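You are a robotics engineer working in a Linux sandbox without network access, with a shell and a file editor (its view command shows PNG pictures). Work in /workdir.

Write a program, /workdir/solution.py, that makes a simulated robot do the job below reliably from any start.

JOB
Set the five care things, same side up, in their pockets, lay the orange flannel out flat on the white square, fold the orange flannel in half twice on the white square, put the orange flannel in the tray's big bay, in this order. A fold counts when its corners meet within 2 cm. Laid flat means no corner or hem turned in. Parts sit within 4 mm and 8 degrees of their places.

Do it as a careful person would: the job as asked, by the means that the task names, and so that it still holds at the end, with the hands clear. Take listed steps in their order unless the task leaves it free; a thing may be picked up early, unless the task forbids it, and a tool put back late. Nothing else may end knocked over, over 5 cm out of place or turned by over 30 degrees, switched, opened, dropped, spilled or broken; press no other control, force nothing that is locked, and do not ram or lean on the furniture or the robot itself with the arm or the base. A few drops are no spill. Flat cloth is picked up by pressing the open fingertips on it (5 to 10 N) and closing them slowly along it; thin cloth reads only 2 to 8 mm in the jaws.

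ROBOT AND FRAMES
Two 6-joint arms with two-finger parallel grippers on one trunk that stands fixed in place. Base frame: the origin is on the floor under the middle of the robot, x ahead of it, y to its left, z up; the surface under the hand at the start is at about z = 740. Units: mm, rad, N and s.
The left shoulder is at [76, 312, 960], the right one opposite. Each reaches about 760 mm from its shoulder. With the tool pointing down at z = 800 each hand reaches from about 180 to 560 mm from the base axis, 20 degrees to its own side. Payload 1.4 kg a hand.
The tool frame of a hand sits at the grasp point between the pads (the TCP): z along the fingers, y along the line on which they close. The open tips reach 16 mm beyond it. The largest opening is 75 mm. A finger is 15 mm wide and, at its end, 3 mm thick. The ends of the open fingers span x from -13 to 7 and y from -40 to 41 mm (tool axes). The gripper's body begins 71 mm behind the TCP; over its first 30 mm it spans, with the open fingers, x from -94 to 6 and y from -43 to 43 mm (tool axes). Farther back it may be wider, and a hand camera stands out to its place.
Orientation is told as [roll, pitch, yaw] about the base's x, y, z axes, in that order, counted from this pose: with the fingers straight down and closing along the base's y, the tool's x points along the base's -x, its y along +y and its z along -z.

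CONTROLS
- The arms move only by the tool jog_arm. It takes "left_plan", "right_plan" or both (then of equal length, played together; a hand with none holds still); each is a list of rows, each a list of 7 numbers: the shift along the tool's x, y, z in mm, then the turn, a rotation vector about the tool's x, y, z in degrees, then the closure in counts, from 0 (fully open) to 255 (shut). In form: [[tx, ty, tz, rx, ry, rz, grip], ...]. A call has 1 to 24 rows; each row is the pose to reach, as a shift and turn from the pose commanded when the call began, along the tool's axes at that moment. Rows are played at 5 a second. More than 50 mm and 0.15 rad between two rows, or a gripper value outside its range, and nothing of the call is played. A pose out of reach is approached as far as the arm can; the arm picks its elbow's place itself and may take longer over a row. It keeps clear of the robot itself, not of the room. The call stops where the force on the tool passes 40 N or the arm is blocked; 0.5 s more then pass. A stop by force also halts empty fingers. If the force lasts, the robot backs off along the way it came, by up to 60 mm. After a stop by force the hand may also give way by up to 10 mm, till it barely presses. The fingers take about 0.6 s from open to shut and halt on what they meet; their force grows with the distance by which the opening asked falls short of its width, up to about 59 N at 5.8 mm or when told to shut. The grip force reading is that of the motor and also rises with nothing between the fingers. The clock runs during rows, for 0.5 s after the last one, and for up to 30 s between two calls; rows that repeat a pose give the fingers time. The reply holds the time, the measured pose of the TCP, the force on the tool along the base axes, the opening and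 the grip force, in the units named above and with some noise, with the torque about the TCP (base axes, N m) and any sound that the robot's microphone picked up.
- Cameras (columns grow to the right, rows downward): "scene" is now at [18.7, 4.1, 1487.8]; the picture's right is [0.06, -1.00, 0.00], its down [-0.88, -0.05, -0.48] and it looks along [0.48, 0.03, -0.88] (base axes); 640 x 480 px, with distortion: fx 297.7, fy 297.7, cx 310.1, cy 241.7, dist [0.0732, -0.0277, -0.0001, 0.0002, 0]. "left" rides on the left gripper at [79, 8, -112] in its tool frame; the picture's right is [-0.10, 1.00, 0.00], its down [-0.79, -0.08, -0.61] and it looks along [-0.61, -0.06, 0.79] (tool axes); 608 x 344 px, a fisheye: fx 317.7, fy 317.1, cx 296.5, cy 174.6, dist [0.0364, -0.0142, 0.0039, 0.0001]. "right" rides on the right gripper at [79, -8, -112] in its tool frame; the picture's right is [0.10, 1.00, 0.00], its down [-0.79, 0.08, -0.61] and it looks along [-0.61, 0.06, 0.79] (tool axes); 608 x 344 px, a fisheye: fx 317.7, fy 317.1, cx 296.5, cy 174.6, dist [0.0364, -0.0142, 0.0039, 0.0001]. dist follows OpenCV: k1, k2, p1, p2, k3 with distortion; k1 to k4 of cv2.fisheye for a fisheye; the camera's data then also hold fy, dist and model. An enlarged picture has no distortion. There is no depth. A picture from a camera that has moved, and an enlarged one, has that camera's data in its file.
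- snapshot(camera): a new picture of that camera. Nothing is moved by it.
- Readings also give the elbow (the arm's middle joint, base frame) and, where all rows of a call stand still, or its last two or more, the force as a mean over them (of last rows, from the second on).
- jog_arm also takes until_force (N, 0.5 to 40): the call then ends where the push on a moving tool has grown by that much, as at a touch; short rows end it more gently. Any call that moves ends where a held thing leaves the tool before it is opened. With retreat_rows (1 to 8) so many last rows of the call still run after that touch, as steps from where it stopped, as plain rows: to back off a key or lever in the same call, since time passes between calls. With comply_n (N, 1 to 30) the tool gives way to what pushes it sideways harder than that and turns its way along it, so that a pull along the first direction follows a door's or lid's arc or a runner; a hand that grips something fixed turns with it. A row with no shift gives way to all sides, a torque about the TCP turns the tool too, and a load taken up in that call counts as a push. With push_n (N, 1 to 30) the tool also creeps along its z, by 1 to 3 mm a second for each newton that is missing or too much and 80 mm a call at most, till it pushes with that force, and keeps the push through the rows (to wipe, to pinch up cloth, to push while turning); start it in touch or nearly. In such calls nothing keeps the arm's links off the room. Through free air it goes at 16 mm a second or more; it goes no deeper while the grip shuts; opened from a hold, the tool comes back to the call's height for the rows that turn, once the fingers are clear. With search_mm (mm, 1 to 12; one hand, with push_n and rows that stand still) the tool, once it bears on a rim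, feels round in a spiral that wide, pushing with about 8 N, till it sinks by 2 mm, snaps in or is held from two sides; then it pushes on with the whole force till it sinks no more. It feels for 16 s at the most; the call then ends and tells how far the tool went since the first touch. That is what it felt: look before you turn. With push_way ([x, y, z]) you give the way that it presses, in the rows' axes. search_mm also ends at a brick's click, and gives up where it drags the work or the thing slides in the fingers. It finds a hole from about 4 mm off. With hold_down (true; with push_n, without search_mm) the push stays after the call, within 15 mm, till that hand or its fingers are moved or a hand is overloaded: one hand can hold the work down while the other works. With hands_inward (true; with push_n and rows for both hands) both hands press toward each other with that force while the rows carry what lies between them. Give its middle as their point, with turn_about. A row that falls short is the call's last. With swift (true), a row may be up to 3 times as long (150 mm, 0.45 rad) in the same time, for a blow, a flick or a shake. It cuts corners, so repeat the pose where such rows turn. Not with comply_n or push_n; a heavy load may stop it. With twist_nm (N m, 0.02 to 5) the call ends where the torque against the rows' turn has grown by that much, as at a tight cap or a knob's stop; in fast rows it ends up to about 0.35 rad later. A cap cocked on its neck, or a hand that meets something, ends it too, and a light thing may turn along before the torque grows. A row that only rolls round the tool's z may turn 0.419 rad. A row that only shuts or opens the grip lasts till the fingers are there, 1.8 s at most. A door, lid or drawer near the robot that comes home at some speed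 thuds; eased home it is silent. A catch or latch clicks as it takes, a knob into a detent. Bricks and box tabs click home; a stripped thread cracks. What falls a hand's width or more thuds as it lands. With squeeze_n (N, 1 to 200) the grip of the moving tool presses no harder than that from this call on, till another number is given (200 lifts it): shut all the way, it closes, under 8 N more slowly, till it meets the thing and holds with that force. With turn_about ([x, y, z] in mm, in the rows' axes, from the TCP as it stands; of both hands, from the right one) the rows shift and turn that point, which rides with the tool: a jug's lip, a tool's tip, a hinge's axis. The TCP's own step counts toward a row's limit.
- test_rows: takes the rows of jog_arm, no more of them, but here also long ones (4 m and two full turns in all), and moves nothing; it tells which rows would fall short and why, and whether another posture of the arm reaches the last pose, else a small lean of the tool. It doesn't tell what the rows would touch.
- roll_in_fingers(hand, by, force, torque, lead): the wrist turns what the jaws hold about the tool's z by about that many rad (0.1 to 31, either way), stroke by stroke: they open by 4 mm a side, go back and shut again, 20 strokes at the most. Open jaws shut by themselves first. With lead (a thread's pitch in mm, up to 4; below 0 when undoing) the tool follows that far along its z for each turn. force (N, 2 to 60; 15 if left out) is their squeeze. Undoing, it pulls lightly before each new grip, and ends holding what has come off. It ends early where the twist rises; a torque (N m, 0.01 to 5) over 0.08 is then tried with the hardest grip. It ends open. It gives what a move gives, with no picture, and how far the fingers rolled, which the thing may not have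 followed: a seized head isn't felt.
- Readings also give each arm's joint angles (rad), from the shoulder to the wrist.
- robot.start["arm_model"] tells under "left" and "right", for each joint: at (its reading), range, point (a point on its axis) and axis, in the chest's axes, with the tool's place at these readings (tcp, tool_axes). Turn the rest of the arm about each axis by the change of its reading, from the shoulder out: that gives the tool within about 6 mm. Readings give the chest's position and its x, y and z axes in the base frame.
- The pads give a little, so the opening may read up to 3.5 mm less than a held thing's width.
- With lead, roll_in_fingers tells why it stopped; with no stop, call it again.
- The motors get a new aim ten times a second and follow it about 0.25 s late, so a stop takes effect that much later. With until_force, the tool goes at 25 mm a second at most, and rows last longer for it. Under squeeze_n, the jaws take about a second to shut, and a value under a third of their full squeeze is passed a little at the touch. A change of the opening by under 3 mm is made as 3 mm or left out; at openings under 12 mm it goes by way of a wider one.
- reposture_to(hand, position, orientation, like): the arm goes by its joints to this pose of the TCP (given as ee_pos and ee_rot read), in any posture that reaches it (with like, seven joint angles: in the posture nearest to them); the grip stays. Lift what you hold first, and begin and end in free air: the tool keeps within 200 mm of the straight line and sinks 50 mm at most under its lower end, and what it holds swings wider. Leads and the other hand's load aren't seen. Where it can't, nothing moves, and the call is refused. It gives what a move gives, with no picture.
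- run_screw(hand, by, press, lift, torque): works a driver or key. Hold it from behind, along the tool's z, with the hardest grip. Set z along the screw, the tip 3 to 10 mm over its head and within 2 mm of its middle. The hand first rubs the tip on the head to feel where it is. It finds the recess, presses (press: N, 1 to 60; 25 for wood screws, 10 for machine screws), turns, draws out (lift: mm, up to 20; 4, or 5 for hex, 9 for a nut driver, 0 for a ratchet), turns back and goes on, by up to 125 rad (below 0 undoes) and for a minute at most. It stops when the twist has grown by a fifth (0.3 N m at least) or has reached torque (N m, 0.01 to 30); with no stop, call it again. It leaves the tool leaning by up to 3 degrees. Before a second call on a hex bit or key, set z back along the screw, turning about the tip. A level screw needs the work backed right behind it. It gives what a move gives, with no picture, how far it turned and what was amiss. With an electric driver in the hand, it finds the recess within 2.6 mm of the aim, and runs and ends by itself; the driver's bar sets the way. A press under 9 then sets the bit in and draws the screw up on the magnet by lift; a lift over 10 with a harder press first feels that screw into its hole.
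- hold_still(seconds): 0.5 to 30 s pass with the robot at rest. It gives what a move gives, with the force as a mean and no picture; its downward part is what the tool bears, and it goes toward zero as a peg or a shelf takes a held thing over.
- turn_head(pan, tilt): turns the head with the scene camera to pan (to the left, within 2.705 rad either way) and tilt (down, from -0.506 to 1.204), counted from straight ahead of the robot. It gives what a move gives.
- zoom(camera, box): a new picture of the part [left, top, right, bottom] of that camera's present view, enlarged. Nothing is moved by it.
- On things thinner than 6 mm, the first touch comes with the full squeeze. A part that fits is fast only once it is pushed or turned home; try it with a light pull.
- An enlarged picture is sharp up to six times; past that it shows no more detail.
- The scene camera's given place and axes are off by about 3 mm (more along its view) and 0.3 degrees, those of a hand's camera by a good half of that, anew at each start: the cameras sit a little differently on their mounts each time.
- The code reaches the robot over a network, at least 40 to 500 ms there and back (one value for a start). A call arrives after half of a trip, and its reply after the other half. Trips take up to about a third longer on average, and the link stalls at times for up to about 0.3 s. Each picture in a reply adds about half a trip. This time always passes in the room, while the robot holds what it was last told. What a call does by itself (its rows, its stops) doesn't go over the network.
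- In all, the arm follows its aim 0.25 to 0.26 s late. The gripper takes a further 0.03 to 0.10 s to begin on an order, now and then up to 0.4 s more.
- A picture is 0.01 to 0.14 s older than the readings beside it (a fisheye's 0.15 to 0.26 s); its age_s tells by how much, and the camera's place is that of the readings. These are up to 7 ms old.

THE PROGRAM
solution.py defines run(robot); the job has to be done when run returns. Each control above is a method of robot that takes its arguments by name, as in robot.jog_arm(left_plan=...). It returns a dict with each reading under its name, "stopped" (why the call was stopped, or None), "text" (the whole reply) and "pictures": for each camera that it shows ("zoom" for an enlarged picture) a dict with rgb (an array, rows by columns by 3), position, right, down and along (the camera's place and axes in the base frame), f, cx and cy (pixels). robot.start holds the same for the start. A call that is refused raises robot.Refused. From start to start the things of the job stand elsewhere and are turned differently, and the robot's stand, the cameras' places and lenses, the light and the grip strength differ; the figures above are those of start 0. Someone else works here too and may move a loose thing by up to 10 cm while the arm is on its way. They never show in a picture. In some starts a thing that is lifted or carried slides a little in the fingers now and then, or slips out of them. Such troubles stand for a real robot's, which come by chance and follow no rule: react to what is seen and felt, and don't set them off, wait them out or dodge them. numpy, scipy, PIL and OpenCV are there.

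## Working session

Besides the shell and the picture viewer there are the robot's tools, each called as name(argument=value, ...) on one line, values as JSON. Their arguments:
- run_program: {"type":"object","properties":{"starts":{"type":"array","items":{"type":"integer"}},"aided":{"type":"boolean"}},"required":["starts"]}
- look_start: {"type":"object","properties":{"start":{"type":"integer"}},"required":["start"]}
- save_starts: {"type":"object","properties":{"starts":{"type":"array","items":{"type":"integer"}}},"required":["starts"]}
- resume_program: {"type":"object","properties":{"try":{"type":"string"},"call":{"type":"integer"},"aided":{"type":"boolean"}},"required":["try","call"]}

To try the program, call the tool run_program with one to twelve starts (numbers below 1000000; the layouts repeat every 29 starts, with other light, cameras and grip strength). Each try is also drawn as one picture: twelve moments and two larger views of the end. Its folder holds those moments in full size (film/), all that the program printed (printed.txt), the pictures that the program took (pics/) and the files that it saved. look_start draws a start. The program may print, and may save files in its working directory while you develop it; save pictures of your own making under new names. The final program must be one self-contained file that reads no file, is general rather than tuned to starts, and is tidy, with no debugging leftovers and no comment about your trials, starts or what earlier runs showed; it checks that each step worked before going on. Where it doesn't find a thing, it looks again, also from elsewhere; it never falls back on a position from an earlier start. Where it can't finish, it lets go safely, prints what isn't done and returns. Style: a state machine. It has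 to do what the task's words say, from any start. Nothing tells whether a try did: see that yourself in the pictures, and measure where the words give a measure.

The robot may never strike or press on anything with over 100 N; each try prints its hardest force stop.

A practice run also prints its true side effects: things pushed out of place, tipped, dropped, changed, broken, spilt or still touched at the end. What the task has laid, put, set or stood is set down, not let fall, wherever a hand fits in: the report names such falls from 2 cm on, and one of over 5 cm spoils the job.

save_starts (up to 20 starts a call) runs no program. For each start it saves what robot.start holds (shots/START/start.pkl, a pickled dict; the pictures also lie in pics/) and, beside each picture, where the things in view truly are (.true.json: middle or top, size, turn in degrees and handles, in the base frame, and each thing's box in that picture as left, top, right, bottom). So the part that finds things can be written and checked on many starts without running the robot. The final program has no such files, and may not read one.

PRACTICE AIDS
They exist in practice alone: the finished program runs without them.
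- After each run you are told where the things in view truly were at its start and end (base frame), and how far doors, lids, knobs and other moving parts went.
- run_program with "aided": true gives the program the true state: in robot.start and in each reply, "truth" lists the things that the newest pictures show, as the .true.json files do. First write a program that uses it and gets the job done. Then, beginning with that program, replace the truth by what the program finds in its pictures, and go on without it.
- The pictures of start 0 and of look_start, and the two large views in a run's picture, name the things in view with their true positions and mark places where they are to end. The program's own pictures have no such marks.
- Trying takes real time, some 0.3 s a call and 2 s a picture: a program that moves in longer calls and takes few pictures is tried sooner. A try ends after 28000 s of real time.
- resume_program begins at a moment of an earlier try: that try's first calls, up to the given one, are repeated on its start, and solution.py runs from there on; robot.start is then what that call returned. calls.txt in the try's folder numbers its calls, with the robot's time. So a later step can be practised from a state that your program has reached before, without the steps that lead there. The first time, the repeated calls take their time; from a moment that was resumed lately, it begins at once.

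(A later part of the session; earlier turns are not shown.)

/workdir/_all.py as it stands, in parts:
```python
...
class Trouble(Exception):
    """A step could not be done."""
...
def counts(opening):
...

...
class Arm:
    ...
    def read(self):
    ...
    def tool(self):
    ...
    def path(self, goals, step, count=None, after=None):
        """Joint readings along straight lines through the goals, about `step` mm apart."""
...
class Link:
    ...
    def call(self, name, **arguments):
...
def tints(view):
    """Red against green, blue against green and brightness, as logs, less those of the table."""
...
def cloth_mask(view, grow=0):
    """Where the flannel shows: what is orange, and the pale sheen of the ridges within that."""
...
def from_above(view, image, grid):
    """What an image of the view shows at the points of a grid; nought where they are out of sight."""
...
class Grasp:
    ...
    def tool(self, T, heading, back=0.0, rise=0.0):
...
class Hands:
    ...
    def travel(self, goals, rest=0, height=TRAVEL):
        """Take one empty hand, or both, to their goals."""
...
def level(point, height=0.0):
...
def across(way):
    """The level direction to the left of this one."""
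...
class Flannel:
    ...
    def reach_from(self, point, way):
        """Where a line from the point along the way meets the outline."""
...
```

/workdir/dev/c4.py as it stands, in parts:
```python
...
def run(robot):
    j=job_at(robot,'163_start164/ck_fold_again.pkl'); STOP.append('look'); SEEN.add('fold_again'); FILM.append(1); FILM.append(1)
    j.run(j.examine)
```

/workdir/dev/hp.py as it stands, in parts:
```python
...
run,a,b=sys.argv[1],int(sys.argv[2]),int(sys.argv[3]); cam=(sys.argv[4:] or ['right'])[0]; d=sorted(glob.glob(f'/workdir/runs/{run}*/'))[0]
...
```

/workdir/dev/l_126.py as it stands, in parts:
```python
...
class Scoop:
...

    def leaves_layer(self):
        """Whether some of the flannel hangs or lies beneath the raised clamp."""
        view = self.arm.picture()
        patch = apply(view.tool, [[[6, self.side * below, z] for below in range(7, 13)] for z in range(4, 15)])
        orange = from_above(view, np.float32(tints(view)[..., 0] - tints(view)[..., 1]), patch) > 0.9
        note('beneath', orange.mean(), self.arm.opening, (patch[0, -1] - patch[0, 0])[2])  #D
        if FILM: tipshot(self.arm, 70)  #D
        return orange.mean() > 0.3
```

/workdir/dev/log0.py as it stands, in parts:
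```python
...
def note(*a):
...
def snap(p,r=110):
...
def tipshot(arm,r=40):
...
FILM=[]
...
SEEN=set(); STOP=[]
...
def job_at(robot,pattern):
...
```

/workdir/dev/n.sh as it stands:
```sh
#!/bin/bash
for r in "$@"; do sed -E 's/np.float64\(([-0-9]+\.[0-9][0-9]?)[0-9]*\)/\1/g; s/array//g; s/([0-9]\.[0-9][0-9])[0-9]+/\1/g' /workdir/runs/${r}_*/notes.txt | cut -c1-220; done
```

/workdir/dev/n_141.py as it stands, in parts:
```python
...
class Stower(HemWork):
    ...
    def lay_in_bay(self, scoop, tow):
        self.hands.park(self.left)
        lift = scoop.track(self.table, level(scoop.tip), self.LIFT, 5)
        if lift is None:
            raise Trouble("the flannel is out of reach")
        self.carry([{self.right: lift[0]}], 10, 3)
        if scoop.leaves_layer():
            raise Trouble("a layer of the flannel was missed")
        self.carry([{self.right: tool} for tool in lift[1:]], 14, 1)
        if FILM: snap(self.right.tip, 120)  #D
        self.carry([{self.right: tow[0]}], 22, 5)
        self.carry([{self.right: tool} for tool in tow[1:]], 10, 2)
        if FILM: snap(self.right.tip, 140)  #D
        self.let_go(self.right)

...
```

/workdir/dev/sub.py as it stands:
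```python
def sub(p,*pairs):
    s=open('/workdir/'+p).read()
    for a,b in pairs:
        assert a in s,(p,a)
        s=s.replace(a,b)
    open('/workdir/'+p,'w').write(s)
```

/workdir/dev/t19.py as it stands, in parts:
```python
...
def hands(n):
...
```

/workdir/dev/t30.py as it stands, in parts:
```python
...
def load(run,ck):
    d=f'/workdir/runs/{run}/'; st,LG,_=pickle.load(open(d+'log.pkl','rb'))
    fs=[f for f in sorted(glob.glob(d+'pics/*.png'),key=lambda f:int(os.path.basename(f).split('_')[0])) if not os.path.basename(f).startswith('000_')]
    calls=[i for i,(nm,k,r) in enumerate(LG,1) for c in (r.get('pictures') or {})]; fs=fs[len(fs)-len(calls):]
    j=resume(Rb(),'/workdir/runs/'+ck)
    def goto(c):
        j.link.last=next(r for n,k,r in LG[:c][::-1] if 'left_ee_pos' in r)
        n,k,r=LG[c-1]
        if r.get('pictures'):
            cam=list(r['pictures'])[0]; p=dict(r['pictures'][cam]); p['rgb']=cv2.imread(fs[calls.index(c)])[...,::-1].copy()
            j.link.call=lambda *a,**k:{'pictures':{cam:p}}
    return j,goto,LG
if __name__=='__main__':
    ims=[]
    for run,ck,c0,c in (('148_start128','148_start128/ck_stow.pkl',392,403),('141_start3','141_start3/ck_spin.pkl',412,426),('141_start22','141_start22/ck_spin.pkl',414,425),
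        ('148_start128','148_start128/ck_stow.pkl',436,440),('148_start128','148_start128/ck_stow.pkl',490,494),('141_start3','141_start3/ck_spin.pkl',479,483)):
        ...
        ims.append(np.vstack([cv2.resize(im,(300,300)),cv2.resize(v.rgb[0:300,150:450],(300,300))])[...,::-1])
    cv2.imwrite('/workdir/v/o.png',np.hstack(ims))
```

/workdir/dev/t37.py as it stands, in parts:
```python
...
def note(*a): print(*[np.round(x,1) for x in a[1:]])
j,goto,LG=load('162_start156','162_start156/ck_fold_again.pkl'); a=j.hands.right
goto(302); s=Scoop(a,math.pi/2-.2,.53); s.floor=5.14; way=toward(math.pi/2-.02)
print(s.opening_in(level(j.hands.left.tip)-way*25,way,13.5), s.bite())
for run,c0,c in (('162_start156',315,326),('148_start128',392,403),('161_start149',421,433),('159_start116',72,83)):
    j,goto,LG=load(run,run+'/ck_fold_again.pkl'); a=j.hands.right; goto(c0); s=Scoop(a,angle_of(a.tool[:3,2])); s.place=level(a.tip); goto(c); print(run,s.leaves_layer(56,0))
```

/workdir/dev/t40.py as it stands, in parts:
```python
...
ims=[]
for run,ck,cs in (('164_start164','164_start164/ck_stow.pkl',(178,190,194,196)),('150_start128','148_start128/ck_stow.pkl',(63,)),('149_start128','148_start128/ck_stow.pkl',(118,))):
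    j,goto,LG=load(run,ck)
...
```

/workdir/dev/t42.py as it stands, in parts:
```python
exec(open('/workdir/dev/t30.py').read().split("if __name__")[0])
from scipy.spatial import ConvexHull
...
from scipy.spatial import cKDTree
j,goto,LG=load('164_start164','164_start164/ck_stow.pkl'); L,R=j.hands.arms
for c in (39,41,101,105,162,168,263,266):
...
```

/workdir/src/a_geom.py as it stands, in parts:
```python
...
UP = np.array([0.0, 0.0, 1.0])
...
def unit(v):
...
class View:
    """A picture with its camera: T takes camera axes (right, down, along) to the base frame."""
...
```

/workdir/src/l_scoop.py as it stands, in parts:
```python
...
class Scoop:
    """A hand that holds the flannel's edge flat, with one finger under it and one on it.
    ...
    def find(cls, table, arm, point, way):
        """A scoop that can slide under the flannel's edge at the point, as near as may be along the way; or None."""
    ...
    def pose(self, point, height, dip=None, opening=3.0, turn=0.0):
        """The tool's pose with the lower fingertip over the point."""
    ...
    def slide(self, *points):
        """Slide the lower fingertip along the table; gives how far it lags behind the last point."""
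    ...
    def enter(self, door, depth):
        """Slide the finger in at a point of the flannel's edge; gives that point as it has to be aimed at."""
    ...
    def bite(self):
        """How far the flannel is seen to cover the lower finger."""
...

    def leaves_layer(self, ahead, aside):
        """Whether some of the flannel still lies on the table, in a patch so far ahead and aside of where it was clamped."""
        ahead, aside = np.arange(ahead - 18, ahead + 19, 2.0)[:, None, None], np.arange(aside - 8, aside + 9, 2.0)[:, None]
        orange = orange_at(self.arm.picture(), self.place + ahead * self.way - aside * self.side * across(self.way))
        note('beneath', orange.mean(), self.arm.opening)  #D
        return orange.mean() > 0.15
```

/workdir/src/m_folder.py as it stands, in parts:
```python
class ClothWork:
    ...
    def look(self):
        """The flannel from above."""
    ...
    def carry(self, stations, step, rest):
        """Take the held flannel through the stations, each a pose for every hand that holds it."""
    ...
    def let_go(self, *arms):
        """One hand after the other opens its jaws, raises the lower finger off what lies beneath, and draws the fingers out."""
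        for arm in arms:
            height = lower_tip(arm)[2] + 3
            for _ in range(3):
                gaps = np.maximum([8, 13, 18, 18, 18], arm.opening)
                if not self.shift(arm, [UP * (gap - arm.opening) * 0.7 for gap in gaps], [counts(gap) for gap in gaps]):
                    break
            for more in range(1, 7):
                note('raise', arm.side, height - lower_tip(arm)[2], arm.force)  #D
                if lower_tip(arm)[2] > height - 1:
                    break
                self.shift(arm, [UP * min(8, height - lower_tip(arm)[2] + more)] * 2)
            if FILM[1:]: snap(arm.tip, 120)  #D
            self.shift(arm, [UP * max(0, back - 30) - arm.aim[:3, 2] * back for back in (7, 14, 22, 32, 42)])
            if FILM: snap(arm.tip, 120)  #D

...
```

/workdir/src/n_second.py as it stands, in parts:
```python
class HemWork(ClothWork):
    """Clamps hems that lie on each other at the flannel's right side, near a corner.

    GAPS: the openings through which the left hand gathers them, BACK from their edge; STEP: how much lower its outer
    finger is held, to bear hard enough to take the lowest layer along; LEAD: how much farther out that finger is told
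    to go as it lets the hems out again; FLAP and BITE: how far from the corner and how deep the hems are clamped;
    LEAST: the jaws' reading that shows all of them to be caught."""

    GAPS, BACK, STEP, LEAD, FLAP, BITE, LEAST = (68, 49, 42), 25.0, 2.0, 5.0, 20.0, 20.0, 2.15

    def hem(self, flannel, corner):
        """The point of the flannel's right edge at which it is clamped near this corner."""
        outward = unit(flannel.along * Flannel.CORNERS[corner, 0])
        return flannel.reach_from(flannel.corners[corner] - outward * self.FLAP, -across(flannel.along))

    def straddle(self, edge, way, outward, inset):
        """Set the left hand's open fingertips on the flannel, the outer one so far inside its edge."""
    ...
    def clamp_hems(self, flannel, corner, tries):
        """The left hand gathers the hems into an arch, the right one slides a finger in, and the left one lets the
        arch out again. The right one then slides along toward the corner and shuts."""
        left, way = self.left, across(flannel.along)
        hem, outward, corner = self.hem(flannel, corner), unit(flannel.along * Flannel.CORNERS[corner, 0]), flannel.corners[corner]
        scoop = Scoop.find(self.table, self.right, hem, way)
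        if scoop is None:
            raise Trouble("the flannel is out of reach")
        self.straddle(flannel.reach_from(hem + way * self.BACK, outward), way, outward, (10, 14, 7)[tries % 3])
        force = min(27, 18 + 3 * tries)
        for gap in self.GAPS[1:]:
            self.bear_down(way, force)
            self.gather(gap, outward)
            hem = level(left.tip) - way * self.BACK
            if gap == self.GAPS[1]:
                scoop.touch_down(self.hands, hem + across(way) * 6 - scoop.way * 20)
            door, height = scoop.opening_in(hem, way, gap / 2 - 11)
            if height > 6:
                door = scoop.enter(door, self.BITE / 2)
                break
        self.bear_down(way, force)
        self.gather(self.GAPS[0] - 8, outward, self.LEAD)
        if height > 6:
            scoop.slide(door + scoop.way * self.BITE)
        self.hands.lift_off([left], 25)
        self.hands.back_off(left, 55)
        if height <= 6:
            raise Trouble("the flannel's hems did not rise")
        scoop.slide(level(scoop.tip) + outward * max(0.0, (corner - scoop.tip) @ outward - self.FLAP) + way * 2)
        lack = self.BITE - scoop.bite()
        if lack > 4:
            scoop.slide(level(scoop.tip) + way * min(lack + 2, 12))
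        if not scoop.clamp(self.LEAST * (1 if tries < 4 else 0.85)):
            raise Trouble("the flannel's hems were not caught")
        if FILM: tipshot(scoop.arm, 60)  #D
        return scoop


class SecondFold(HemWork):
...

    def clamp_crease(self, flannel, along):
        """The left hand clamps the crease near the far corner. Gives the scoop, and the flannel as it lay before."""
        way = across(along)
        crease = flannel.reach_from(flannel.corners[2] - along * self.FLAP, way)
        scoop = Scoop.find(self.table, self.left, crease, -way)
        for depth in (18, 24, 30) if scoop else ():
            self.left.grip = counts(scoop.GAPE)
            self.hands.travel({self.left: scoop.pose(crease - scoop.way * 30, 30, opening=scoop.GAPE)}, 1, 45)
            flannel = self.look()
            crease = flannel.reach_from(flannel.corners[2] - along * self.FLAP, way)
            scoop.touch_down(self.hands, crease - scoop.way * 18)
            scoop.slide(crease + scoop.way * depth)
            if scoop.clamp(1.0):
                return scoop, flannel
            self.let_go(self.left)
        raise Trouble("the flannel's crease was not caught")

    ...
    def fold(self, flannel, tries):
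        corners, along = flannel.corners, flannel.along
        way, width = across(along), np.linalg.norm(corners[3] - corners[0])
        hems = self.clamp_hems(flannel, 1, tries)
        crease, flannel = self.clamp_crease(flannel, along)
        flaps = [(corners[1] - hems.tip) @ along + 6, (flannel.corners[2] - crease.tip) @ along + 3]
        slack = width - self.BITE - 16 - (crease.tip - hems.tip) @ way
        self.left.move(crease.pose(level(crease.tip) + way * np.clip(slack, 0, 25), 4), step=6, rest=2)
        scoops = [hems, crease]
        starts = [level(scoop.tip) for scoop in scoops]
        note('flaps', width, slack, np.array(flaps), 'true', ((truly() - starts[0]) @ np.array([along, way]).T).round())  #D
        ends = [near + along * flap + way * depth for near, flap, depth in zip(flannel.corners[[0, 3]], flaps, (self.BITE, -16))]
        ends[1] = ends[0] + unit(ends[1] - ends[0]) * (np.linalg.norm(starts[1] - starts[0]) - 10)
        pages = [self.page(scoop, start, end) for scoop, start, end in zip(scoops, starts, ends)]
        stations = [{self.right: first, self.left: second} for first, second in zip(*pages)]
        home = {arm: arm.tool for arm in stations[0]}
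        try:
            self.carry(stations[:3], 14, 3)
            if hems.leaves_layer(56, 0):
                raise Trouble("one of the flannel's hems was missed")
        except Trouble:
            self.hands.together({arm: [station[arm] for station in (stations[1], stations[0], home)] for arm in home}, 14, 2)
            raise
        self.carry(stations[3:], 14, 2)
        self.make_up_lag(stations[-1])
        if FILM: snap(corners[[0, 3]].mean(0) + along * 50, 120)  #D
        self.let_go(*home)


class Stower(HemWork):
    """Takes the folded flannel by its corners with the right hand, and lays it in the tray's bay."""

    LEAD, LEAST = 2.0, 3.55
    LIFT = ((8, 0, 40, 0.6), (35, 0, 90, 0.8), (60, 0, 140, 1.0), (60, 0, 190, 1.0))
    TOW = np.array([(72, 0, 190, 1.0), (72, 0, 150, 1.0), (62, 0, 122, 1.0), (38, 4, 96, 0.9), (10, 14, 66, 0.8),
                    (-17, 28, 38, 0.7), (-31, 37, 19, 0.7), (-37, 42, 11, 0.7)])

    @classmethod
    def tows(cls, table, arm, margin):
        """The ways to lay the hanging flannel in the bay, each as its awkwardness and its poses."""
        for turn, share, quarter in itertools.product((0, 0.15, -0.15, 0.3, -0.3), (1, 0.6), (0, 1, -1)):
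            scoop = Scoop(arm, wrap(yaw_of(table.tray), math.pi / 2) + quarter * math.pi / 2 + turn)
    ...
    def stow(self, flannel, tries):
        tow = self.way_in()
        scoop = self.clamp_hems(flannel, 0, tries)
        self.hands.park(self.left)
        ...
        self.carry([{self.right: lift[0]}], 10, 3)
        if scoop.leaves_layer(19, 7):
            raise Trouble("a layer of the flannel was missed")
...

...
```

```bash
cd /workdir; grep -n "def tints" -A12 src/*.py | head -30; grep -n "def from_above" -A8 src/*.py; cat > dev/t43.py <<'E'
exec(open('/workdir/dev/t30.py').read().split("if __name__")[0])
def grey_mask(view):
    colours = tints(view)
    return np.uint8((colours[..., 1] < -0.13) & (colours[..., 2] < 0) & (cloth_mask(view) == 0)) * 255
def tip_error(view, arm):
    way, steps = unit(arm.tool[:3, 2] * [1, 1, 0]), np.arange(-22, 22.1, 0.5)
    grid = steps[:, None, None] * way + steps[:, None] * across(way)
    grey = ndimage.binary_opening(from_above(view, grey_mask(view), arm.tip + UP * 2 + grid) > 127, np.ones((4, 4)))
    parts = ndimage.label(grey)[0]
    points = grid[(parts > 0) & (parts == parts[0, len(steps) // 2])]
    global DBG; DBG=(np.ascontiguousarray(from_above(view, view.rgb, arm.tip + UP * 2 + grid)), grey)
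    if len(points) == 0: return np.zeros(3)
    depth = (points @ way).max()
    end = points[points @ way > depth - 3].mean(0)
    return way * depth + across(way) * (end @ across(way))
from scipy import ndimage
ims=[]
for run,ck,cs in (('164_start164','164_start164/ck_stow.pkl',(55,116,178,190)),('150_start128','148_start128/ck_stow.pkl',(50,51,52,53,63,)),('149_start128','148_start128/ck_stow.pkl',(99,100,101,102,103,104,105,118,)),('161_start149','161_start149/ck_stow.pkl',range(421,431)),('162_start156','162_start156/ck_stow.pkl',range(315,324)),('163_start164','163_start164/ck_stow.pkl',range(356,365))):
    j,goto,LG=load(run,ck)
    for c in cs:
        if LG[c-1][0]!='zoom': continue
        goto(c); v=View(j.link.call()['pictures']['zoom']); v.T=j.head.error@v.T; v.table=j.head.wide.table
        for a in j.hands.arms:
            if a.opening>6: continue
            e=tip_error(v,a); print(run,c,a.side,e.round(1))
            way=unit(a.tool[:3,2]*[1,1,0]); im=cv2.resize(DBG[0],(267,267)); g=cv2.resize(np.uint8(DBG[1])*255,(267,267),interpolation=0); im[cv2.Canny(g,50,100)>0]=(0,255,255)
            cv2.circle(im,(133,133),3,(0,255,0),-1); cv2.circle(im,(int(133+6*e@across(way)),int(133+6*e@way)),3,(255,0,255),-1); cv2.putText(im,f'{run[:3]} {c} {a.side}',(4,260),0,.6,(255,255,255),1); ims.append(im[...,::-1])
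while len(ims)%6: ims.append(ims[0]*0)
cv2.imwrite('/workdir/v/o.png',np.vstack([np.hstack(ims[i:i+6]) for i in range(0,len(ims),6)]))
E
python3 dev/t43.py; head -12 src/a_geom.py
```

```text
src/f_scene.py:8:def tints(view):
src/f_scene.py-9-    """Red against green, blue against green and brightness, as logs, less those of the table."""
src/f_scene.py-10-    if not hasattr(view, "tints"):
src/f_scene.py-11-        c = np.log(cv2.GaussianBlur(view.rgb.astype(np.float32), (0, 0), 0.7) + 4) - np.float32(view.table)
src/f_scene.py-12-        view.tints = np.dstack([c[..., 0] - c[..., 1], c[..., 2] - c[..., 1], c[..., 1]])
src/f_scene.py-13-    return view.tints
src/f_scene.py-14-
src/f_scene.py-15-
src/f_scene.py-16-def likeness(colours, tint, spread=(0.08, 0.09, 0.3)):
src/f_scene.py-17-    """How near colours are to a range of tints, given by its two ends."""
src/f_scene.py-18-    first, last = np.float32(tint) / np.float32(spread)
src/f_scene.py-19-    off, span = colours / np.float32(spread) - first, last - first
src/f_scene.py-20-    off = off - np.clip(off @ span / (span @ span), 0, 1)[..., None] * span
src/f_scene.py:38:def from_above(view, image, grid):
src/f_scene.py-39-    """What an image of the view shows at the points of a grid; nought where they are out of sight."""
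src/f_scene.py-40-    pixels = view.project(grid)
src/f_scene.py-41-    seen = view.inside(pixels, 0) & ((grid - view.T[:3, 3]) @ view.T[:3, 2] > 0)
src/f_scene.py-42-    values = sample(image, pixels)
src/f_scene.py-43-    values[~seen] = 0
src/f_scene.py-44-    return values
src/f_scene.py-45-
src/f_scene.py-46-
164_start164 55 right [ 2.  -8.6  0. ]
164_start164 116 right [  2.3 -10.1   0. ]
164_start164 178 right [16.9 -6.8  0. ]
164_start164 190 left [ 5.7 -4.6 -0. ]
164_start164 190 right [-2.  -2.4  0. ]
150_start128 50 right [0. 0. 0.]
150_start128 63 left [  0.9 -15.6   0. ]
150_start128 63 right [-1.8  1.5  0. ]
149_start128 102 right [ 4.2  0.  -0. ]
149_start128 118 left [ -0.4 -12.3   0. ]
149_start128 118 right [-0.4  2.5  0. ]
161_start149 424 right [0. 0. 0.]
162_start156 318 right [0. 0. 0.]
163_start164 359 right [ 4.6 -8.2  0. ]
import collections
import contextlib
import copy
import itertools
import math

import cv2
import numpy as np
from scipy import ndimage
from scipy.optimize import least_squares
from scipy.spatial.transform import Rotation
```

View /workdir/v/o.png

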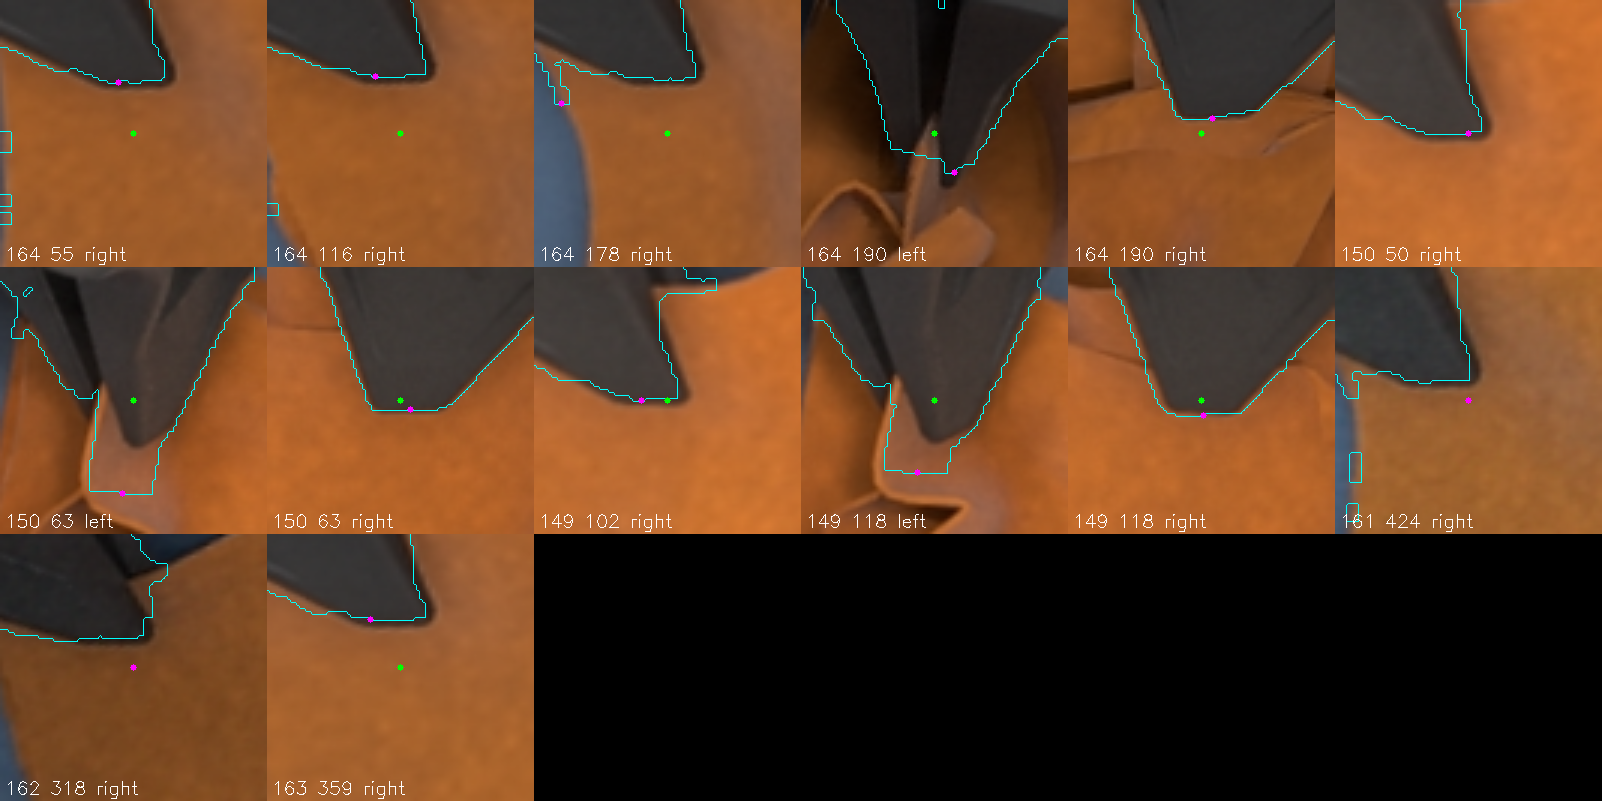

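```bash
cd /workdir; python3 - <<'E'
exec(open('/workdir/dev/sub.py').read())
sub('src/n_second.py',
("(68, 49, 42), 25.0, 2.0, 5.0, 20.0, 20.0, 2.15","(68, 49, 42), 25.0, 2.0, 5.0, 20.0, 28.0, 2.15"),
("        force = min(27, 18 + 3 * tries)\n","        force, needed = min(27, 18 + 3 * tries), 6.0 if tries < 2 else 4.5\n"),
("""            if height > 6:
                door = scoop.enter(door, self.BITE / 2)
""","""            if height > needed:
                door = scoop.enter(door, 11)
"""),
("        if height > 6:\n            scoop.slide","        if height > needed:\n            scoop.slide"),
("        if height <= 6:\n","        if height <= needed:\n"),
("        lack = self.BITE - scoop.bite()\n        if lack > 4:\n            scoop.slide(level(scoop.tip) + way * min(lack + 2, 12))\n",
 "        if scoop.bite() < 14:\n            scoop.slide(level(scoop.tip) + way * 10)\n"),
("""        way = across(along)
        crease = flannel.reach_from(flannel.corners[2] - along * self.FLAP, way)
        scoop = Scoop.find(self.table, self.left, crease, -way)
        for depth in (18, 24, 30) if scoop else ():
            self.left.grip = counts(scoop.GAPE)
            self.hands.travel({self.left: scoop.pose(crease - scoop.way * 30, 30, opening=scoop.GAPE)}, 1, 45)
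            flannel = self.look()
            crease = flannel.reach_from(flannel.corners[2] - along * self.FLAP, way)
            scoop.touch_down""","""        for depth in (18, 24, 30):
            crease, scoop = self.crease_scoop(flannel, along)
            self.left.grip = counts(scoop.GAPE)
            self.hands.travel({self.left: scoop.pose(crease - scoop.way * 30, 30, opening=scoop.GAPE)}, 1, 45)
            flannel = self.look()
            crease, scoop = self.crease_scoop(flannel, along)
            scoop.touch_down"""),
("""    def clamp_crease(self, flannel, along):
""","""    def crease_scoop(self, flannel, along):
        \"\"\"The point of the crease at which the left hand is to clamp it, and a scoop for that.\"\"\"
        crease = flannel.reach_from(flannel.corners[2] - along * self.FLAP, across(along))
        scoop = Scoop.find(self.table, self.left, crease, -across(along))
        if scoop is None:
            raise Trouble("the flannel's crease is out of reach")
        return crease, scoop

    def clamp_crease(self, flannel, along):
"""),
("""        flaps = [(corners[1] - hems.tip) @ along + 6, (flannel.corners[2] - crease.tip) @ along + 3]
""","""        hidden = corners[1] + flannel.corners[0] - corners[0]
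        flaps = [(hidden - hems.tip) @ along + 3, (flannel.corners[2] - crease.tip) @ along + 1]
"""),
("np.clip(slack, 0, 25), 4)","np.clip(slack, 0, 20), 4)"),
("flaps, (self.BITE, -16))]\n","flaps, (self.BITE - 4, -12))]\n"),
("""        ends[1] = ends[0] + unit(ends[1] - ends[0]) * (np.linalg.norm(starts[1] - starts[0]) - 10)
""","""        span = min(np.linalg.norm(ends[1] - ends[0]), np.linalg.norm(starts[1] - starts[0]) + 14)
        note('span', np.linalg.norm(ends[1] - ends[0]), np.linalg.norm(starts[1] - starts[0]))  #D
        ends[1] = ends[0] + unit(ends[1] - ends[0]) * span
"""),
("""        home = {arm: arm.tool for arm in stations[0]}
        try:
            self.carry(stations[:3], 14, 3)
            if hems.leaves_layer(56, 0):
                raise Trouble("one of the flannel's hems was missed")
        except Trouble:
""","""        home = {arm: arm.tool for arm in stations[0]}
        try:
            self.carry(stations[:3], 14, 3)
            if FILM: tipshot(self.right)  #D
        except Trouble:
"""),
("    LEAD, LEAST = 2.0, 3.55\n","    LEAD, BITE, LEAST = 2.0, 25.0, 3.55\n"),
("if scoop.leaves_layer(19, 7):","if scoop.leaves_layer():"),
)
sub('src/l_scoop.py',
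("""    def leaves_layer(self, ahead, aside):
        \"\"\"Whether some of the flannel still lies on the table, in a patch so far ahead and aside of where it was clamped.\"\"\"
        ahead, aside = np.arange(ahead - 18, ahead + 19, 2.0)[:, None, None], np.arange(aside - 8, aside + 9, 2.0)[:, None]
""","""    def leaves_layer(self):
        \"\"\"Whether some of the flannel still lies on the table, just beyond where it was clamped.\"\"\"
        ahead, aside = np.arange(-3, 34, 2.0)[:, None, None], np.arange(-1, 16, 2.0)[:, None]
"""))
sub('src/m_folder.py',("            if FILM[1:]: snap(arm.tip, 120)  #D\n",""))
E
cat > dev/c4.py <<'E'
@guarded
def run(robot):
    j=job_at(robot,'163_start164/ck_fold_again.pkl'); STOP.append('look'); SEEN.add('fold_again'); FILM.append(1)
    count=j.count
    def limited(what,limit,complaint): return count(what,{'stow':1,'fold again':2}.get(what,limit),complaint)
    j.count=limited; SEEN.add('stow')
    j.run(j.examine)
E
dev/mk.sh dev/log0.py src/z_main.py dev/c4.py
```

```text
(no output)
```

resume_program(try="163_start164", call=315, aided=true)

```text
start 164: the program ran to its end; ended at 805 s after 111 calls; force stops 0; side effects: none; picture: runs/165_start164/film.png
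truly, at the start (base frame, mm): wooden care tray middle [458.0, -107.0, 751.0], turned 173.0 degrees; small wax tin middle [571.0, 559.0, 753.0], turned 170.0 degrees; crepe eraser middle [468.0, -336.0, 754.0], turned 92.0 degrees; small wax tin middle [406.0, -428.0, 753.0], turned -24.0 degrees; cream jar middle [623.0, 393.0, 764.0], turned -155.0 degrees; welt brush middle [371.0, 363.0, 758.0], turned 146.0 degrees; orange flannel middle [502.0, 209.0, 749.0], its own corners [[412.0, 119.0, 741.0], [550.0, 56.0, 743.0], [595.0, 300.0, 741.0], [449.0, 358.0, 741.0]], 57% lying open; white square top [397.0, 180.0, 740.0], turned -90.0 degrees; tray's big bay top [523.0, -115.0, 745.0], turned 173.0 degrees
truly, at the end (base frame, mm): wooden care tray middle [458.0, -108.0, 751.0], turned 173.0 degrees; small wax tin middle [400.0, -33.0, 762.0], turned 101.0 degrees; crepe eraser middle [318.0, -159.0, 763.0], turned 173.0 degrees; small wax tin middle [384.0, -168.0, 762.0], turned 19.0 degrees; cream jar middle [391.0, -99.0, 773.0], turned 143.0 degrees; welt brush middle [329.0, -55.0, 767.0], turned -6.0 degrees; orange flannel middle [332.0, 230.0, 747.0], its own corners [[278.0, 163.0, 741.0], [277.0, 165.0, 742.0], [291.0, 176.0, 748.0], [277.0, 202.0, 745.0]], 23% lying open; white square top [397.0, 180.0, 740.0], turned -90.0 degrees; tray's big bay top [524.0, -115.0, 745.0], turned 173.0 degrees
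Trouble: the flannel's hems did not rise.
Not done: put the flannel in the bay; put the tray back (the folded flannel is not caught).
```

```bash
cd /workdir; dev/n.sh 165 | grep -v borne | cut -c1-200 | sed -n 8,70p; python3 dev/hp.py 165 20 111; cp v/o.png v/a.png; cat > dev/z.py <<'E'
import cv2,numpy as np,glob,sys,os
fs=sorted(glob.glob(f'/workdir/runs/{sys.argv[1]}_*/pics/*zoom.png'),key=lambda f:int(os.path.basename(f).split('_')[0]))[int(sys.argv[2]):][:12]
ims=[]
for f in fs:
    im=cv2.resize(cv2.imread(f),(480,360)); cv2.putText(im,os.path.basename(f)[:3],(4,16),0,.6,(0,255,255),2); ims.append(im)
while len(ims)%4: ims.append(ims[0]*0)
cv2.imwrite('/workdir/v/b.png',np.vstack([np.hstack(ims[i:i+4]) for i in range(0,len(ims),4)]))
E
python3 dev/z.py 165 2
```

```text
[16] flannel [[270.0, 157.0], [522.0, 145.0], [529.0, 269.0], [278.0, 282.0]] [0, 129, 1, 127, 74, 78] 179 TRUE1 gaps [-3, 2] [-3, -1] at [[265.0, 160.0, 741.0], [523.0, 149.0, 741.0]]
[16] STATE fold_again 644.3
[19] sight left [0.97, -2.12, 2.49] [-0.15, 0.14, -0.15] 0.72 466
[21] pressed None (([-0.24, -0.08,  1.77]), ([-0.69,  0.33,  1.85]))
[27] gathered 49.6 [482.11, 169.05, 739.39] [1.3, 0.5, 10.6] None
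[30] pressed None (([-1.13,  0.63,  8.67]), ([-2.32, -1.85,  3.32]))
[31] opening 5.0 8.18 [-14.0, -14.0, 1.5, 1.5, 2.0, 2.5, 3.0, 3.5, 4.5, 6.5, 8.5, 9.0, 5.5, 3.0, 1.5, 0.5, 0.0, 0.0, 0.0] 25.2
[32] slid None 8.89 1.0 -1.91 [-1.96, -4.26, 4.2]
[33] slid None 8.89 0.47 -3.01 [-1.85, -5.06, 4.18]
[37] gathered 59.6 [479.42, 167.78, 739.4] [-5.9, 1.4, 18.0] None
[38] slid None 8.89 -0.24 1.61 [-3.89, -5.74, 4.59]
[41] slid None 8.89 3.25 6.25 [-5.17, -2.35, 3.61]
[42] bite 22.0
[44] shut right 2.8 15.8 None
[46] shut right 2.5 53.3 None
[50] flannel [[277.0, 151.0], [504.0, 155.0], [539.0, 274.0], [283.0, 277.0]] [25, 127, -4, 127, 68, 104] 176 TRUE1 gaps [-2, 0] [3, -5] at [[275.0, 154.0, 741.0], [522.0, 160.0, 755.0]]
[52] pressed None (([-0.35, -0.19, -3.47 ]), ([-2.8 , -0.87,  2.04]))
[53] slid None -2.9 -1.43 -0.7 [1.35, 4.34, 2.68]
[55] shut left 2.5 52.9 None
[56] flaps 124.89 9.86 [36.59, 19.13] true [[-221.0, -43.0], [-223.0, -43.0], [29.0, -29.0], [26.0, -25.0]]
[56] span 91.19 78.19
[56] page right 0.15 0.0 0
[56] page right 0.0 0.0 0
[56] page left 0.05 0.1 0
[56] page left 0.2 1.0 0.2
[60] held [2.1, -9.6, -5.68] [1.0, 13.87, -7.8]
[62] snap TRUE2 max 26 rel [-2, 0] [8, 4] [4, 11] at [276.0, 152.0, 741.0]
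[63] raise right 8.5 [-0.08, 1.96, -0.01]
[64] raise right 7.7 [-0.5, 1.6, -1.3]
[65] raise right 3.49 [0.7, 0.1, -2.2]
[66] raise right -3.47 [0.8, 1.1, -1.7]
[68] snap TRUE2 max 33 rel [-1, 1] [14, 17] [2, 32] at [277.0, 154.0, 742.0]
[69] raise left 3.63 [0.66, -0.54, 0.49]
[70] raise left 2.05 [0.4, 0.4, -1.4]
[71] raise left -2.08 [0.1, 0.1, -0.6]
[73] snap TRUE2 max 41 rel [-1, 1] [14, 14] [1, 40] at [267.0, 170.0, 742.0]
[73] STATE examine 739.8
[80] flannel [[270.0, 168.0], [389.0, 172.0], [376.0, 297.0], [274.0, 293.0]] [133, 126, 151, 127, 190, 189] 120 TRUE2 max 41 rel [-1, 1] [14, 14] [1, 40] at [267.0, 170.0, 742.0]
[80] STATE stow 755.0
[81] tray [459.96, -111.21] 172.98 0.89
[81] tow -0.8 12
[84] sight left [2.0, 3.73, 0.61] [-0.06, -0.18, 0.52] 0.64 582
[86] pressed None (([-0.08, -0.57,  3.57]), ([-0.51,  1.05,  3.19]))
[89] gathered 47.6 [320.06, 191.77, 742.76] [-2.8, 2.4, 12.1] None
[92] pressed None (([-0.41, -0.29, 11.69]), ([-1.46, -2.74,  3.32]))
[93] opening 13.0 5.64 [-1.5, -1.0, 0.0, 0.0, 0.5, 0.5, 1.0, 1.5, 2.0, 2.5, 3.0, 3.5, 5.0, 8.0, 2.5, 1.0, 0.5, 0.0, 2.0] 26.6
[95] gathered 41.7 [323.13, 190.95, 742.52] [-4.6, 2.3, 14.6] None
[96] opening 10.0 4.68 [-1.0, -0.5, 0.0, 0.5, 1.0, 1.0, 1.5, 2.0, 2.5, 3.0, 3.5, 4.0, 5.5, 6.5, 2.0, 1.0, 0.5, 2.5, 6.0] 24.43
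[97] gathered 59.4 [325.53, 189.24, 743.83] [3.3, 3.4, 10.9] None
[99] TROUBLE the flannel's hems did not rise
[99] STATE recover 787.3
[100] raise right 3.0 [-0.93, -2.24, 3.18]
[101] raise right 2.01 [1.1, 0.6, -0.6]
[102] raise right -1.45 [0.7, 1.3, -2.8]
[104] snap TRUE2 max 39 rel [-1, 2] [13, 13] [-1, 39] at [278.0, 163.0, 741.0]
[104] STATE examine 792.4
[110] flannel [[282.0, 160.0], [396.0, 165.0], [384.0, 291.0], [279.0, 287.0]] [138, 125, 147, 126, 191, 187] 120 TRUE2 max 39 rel [-1, 2] [13, 13] [-1, 39] at [278.0, 163.0, 741.0]
[110] STATE stow 804.7
[111] tray [459.95, -111.16] 172.99 0.9
[111] STUCK the folded flannel is not caught
[111] STATE stop 804.7
```

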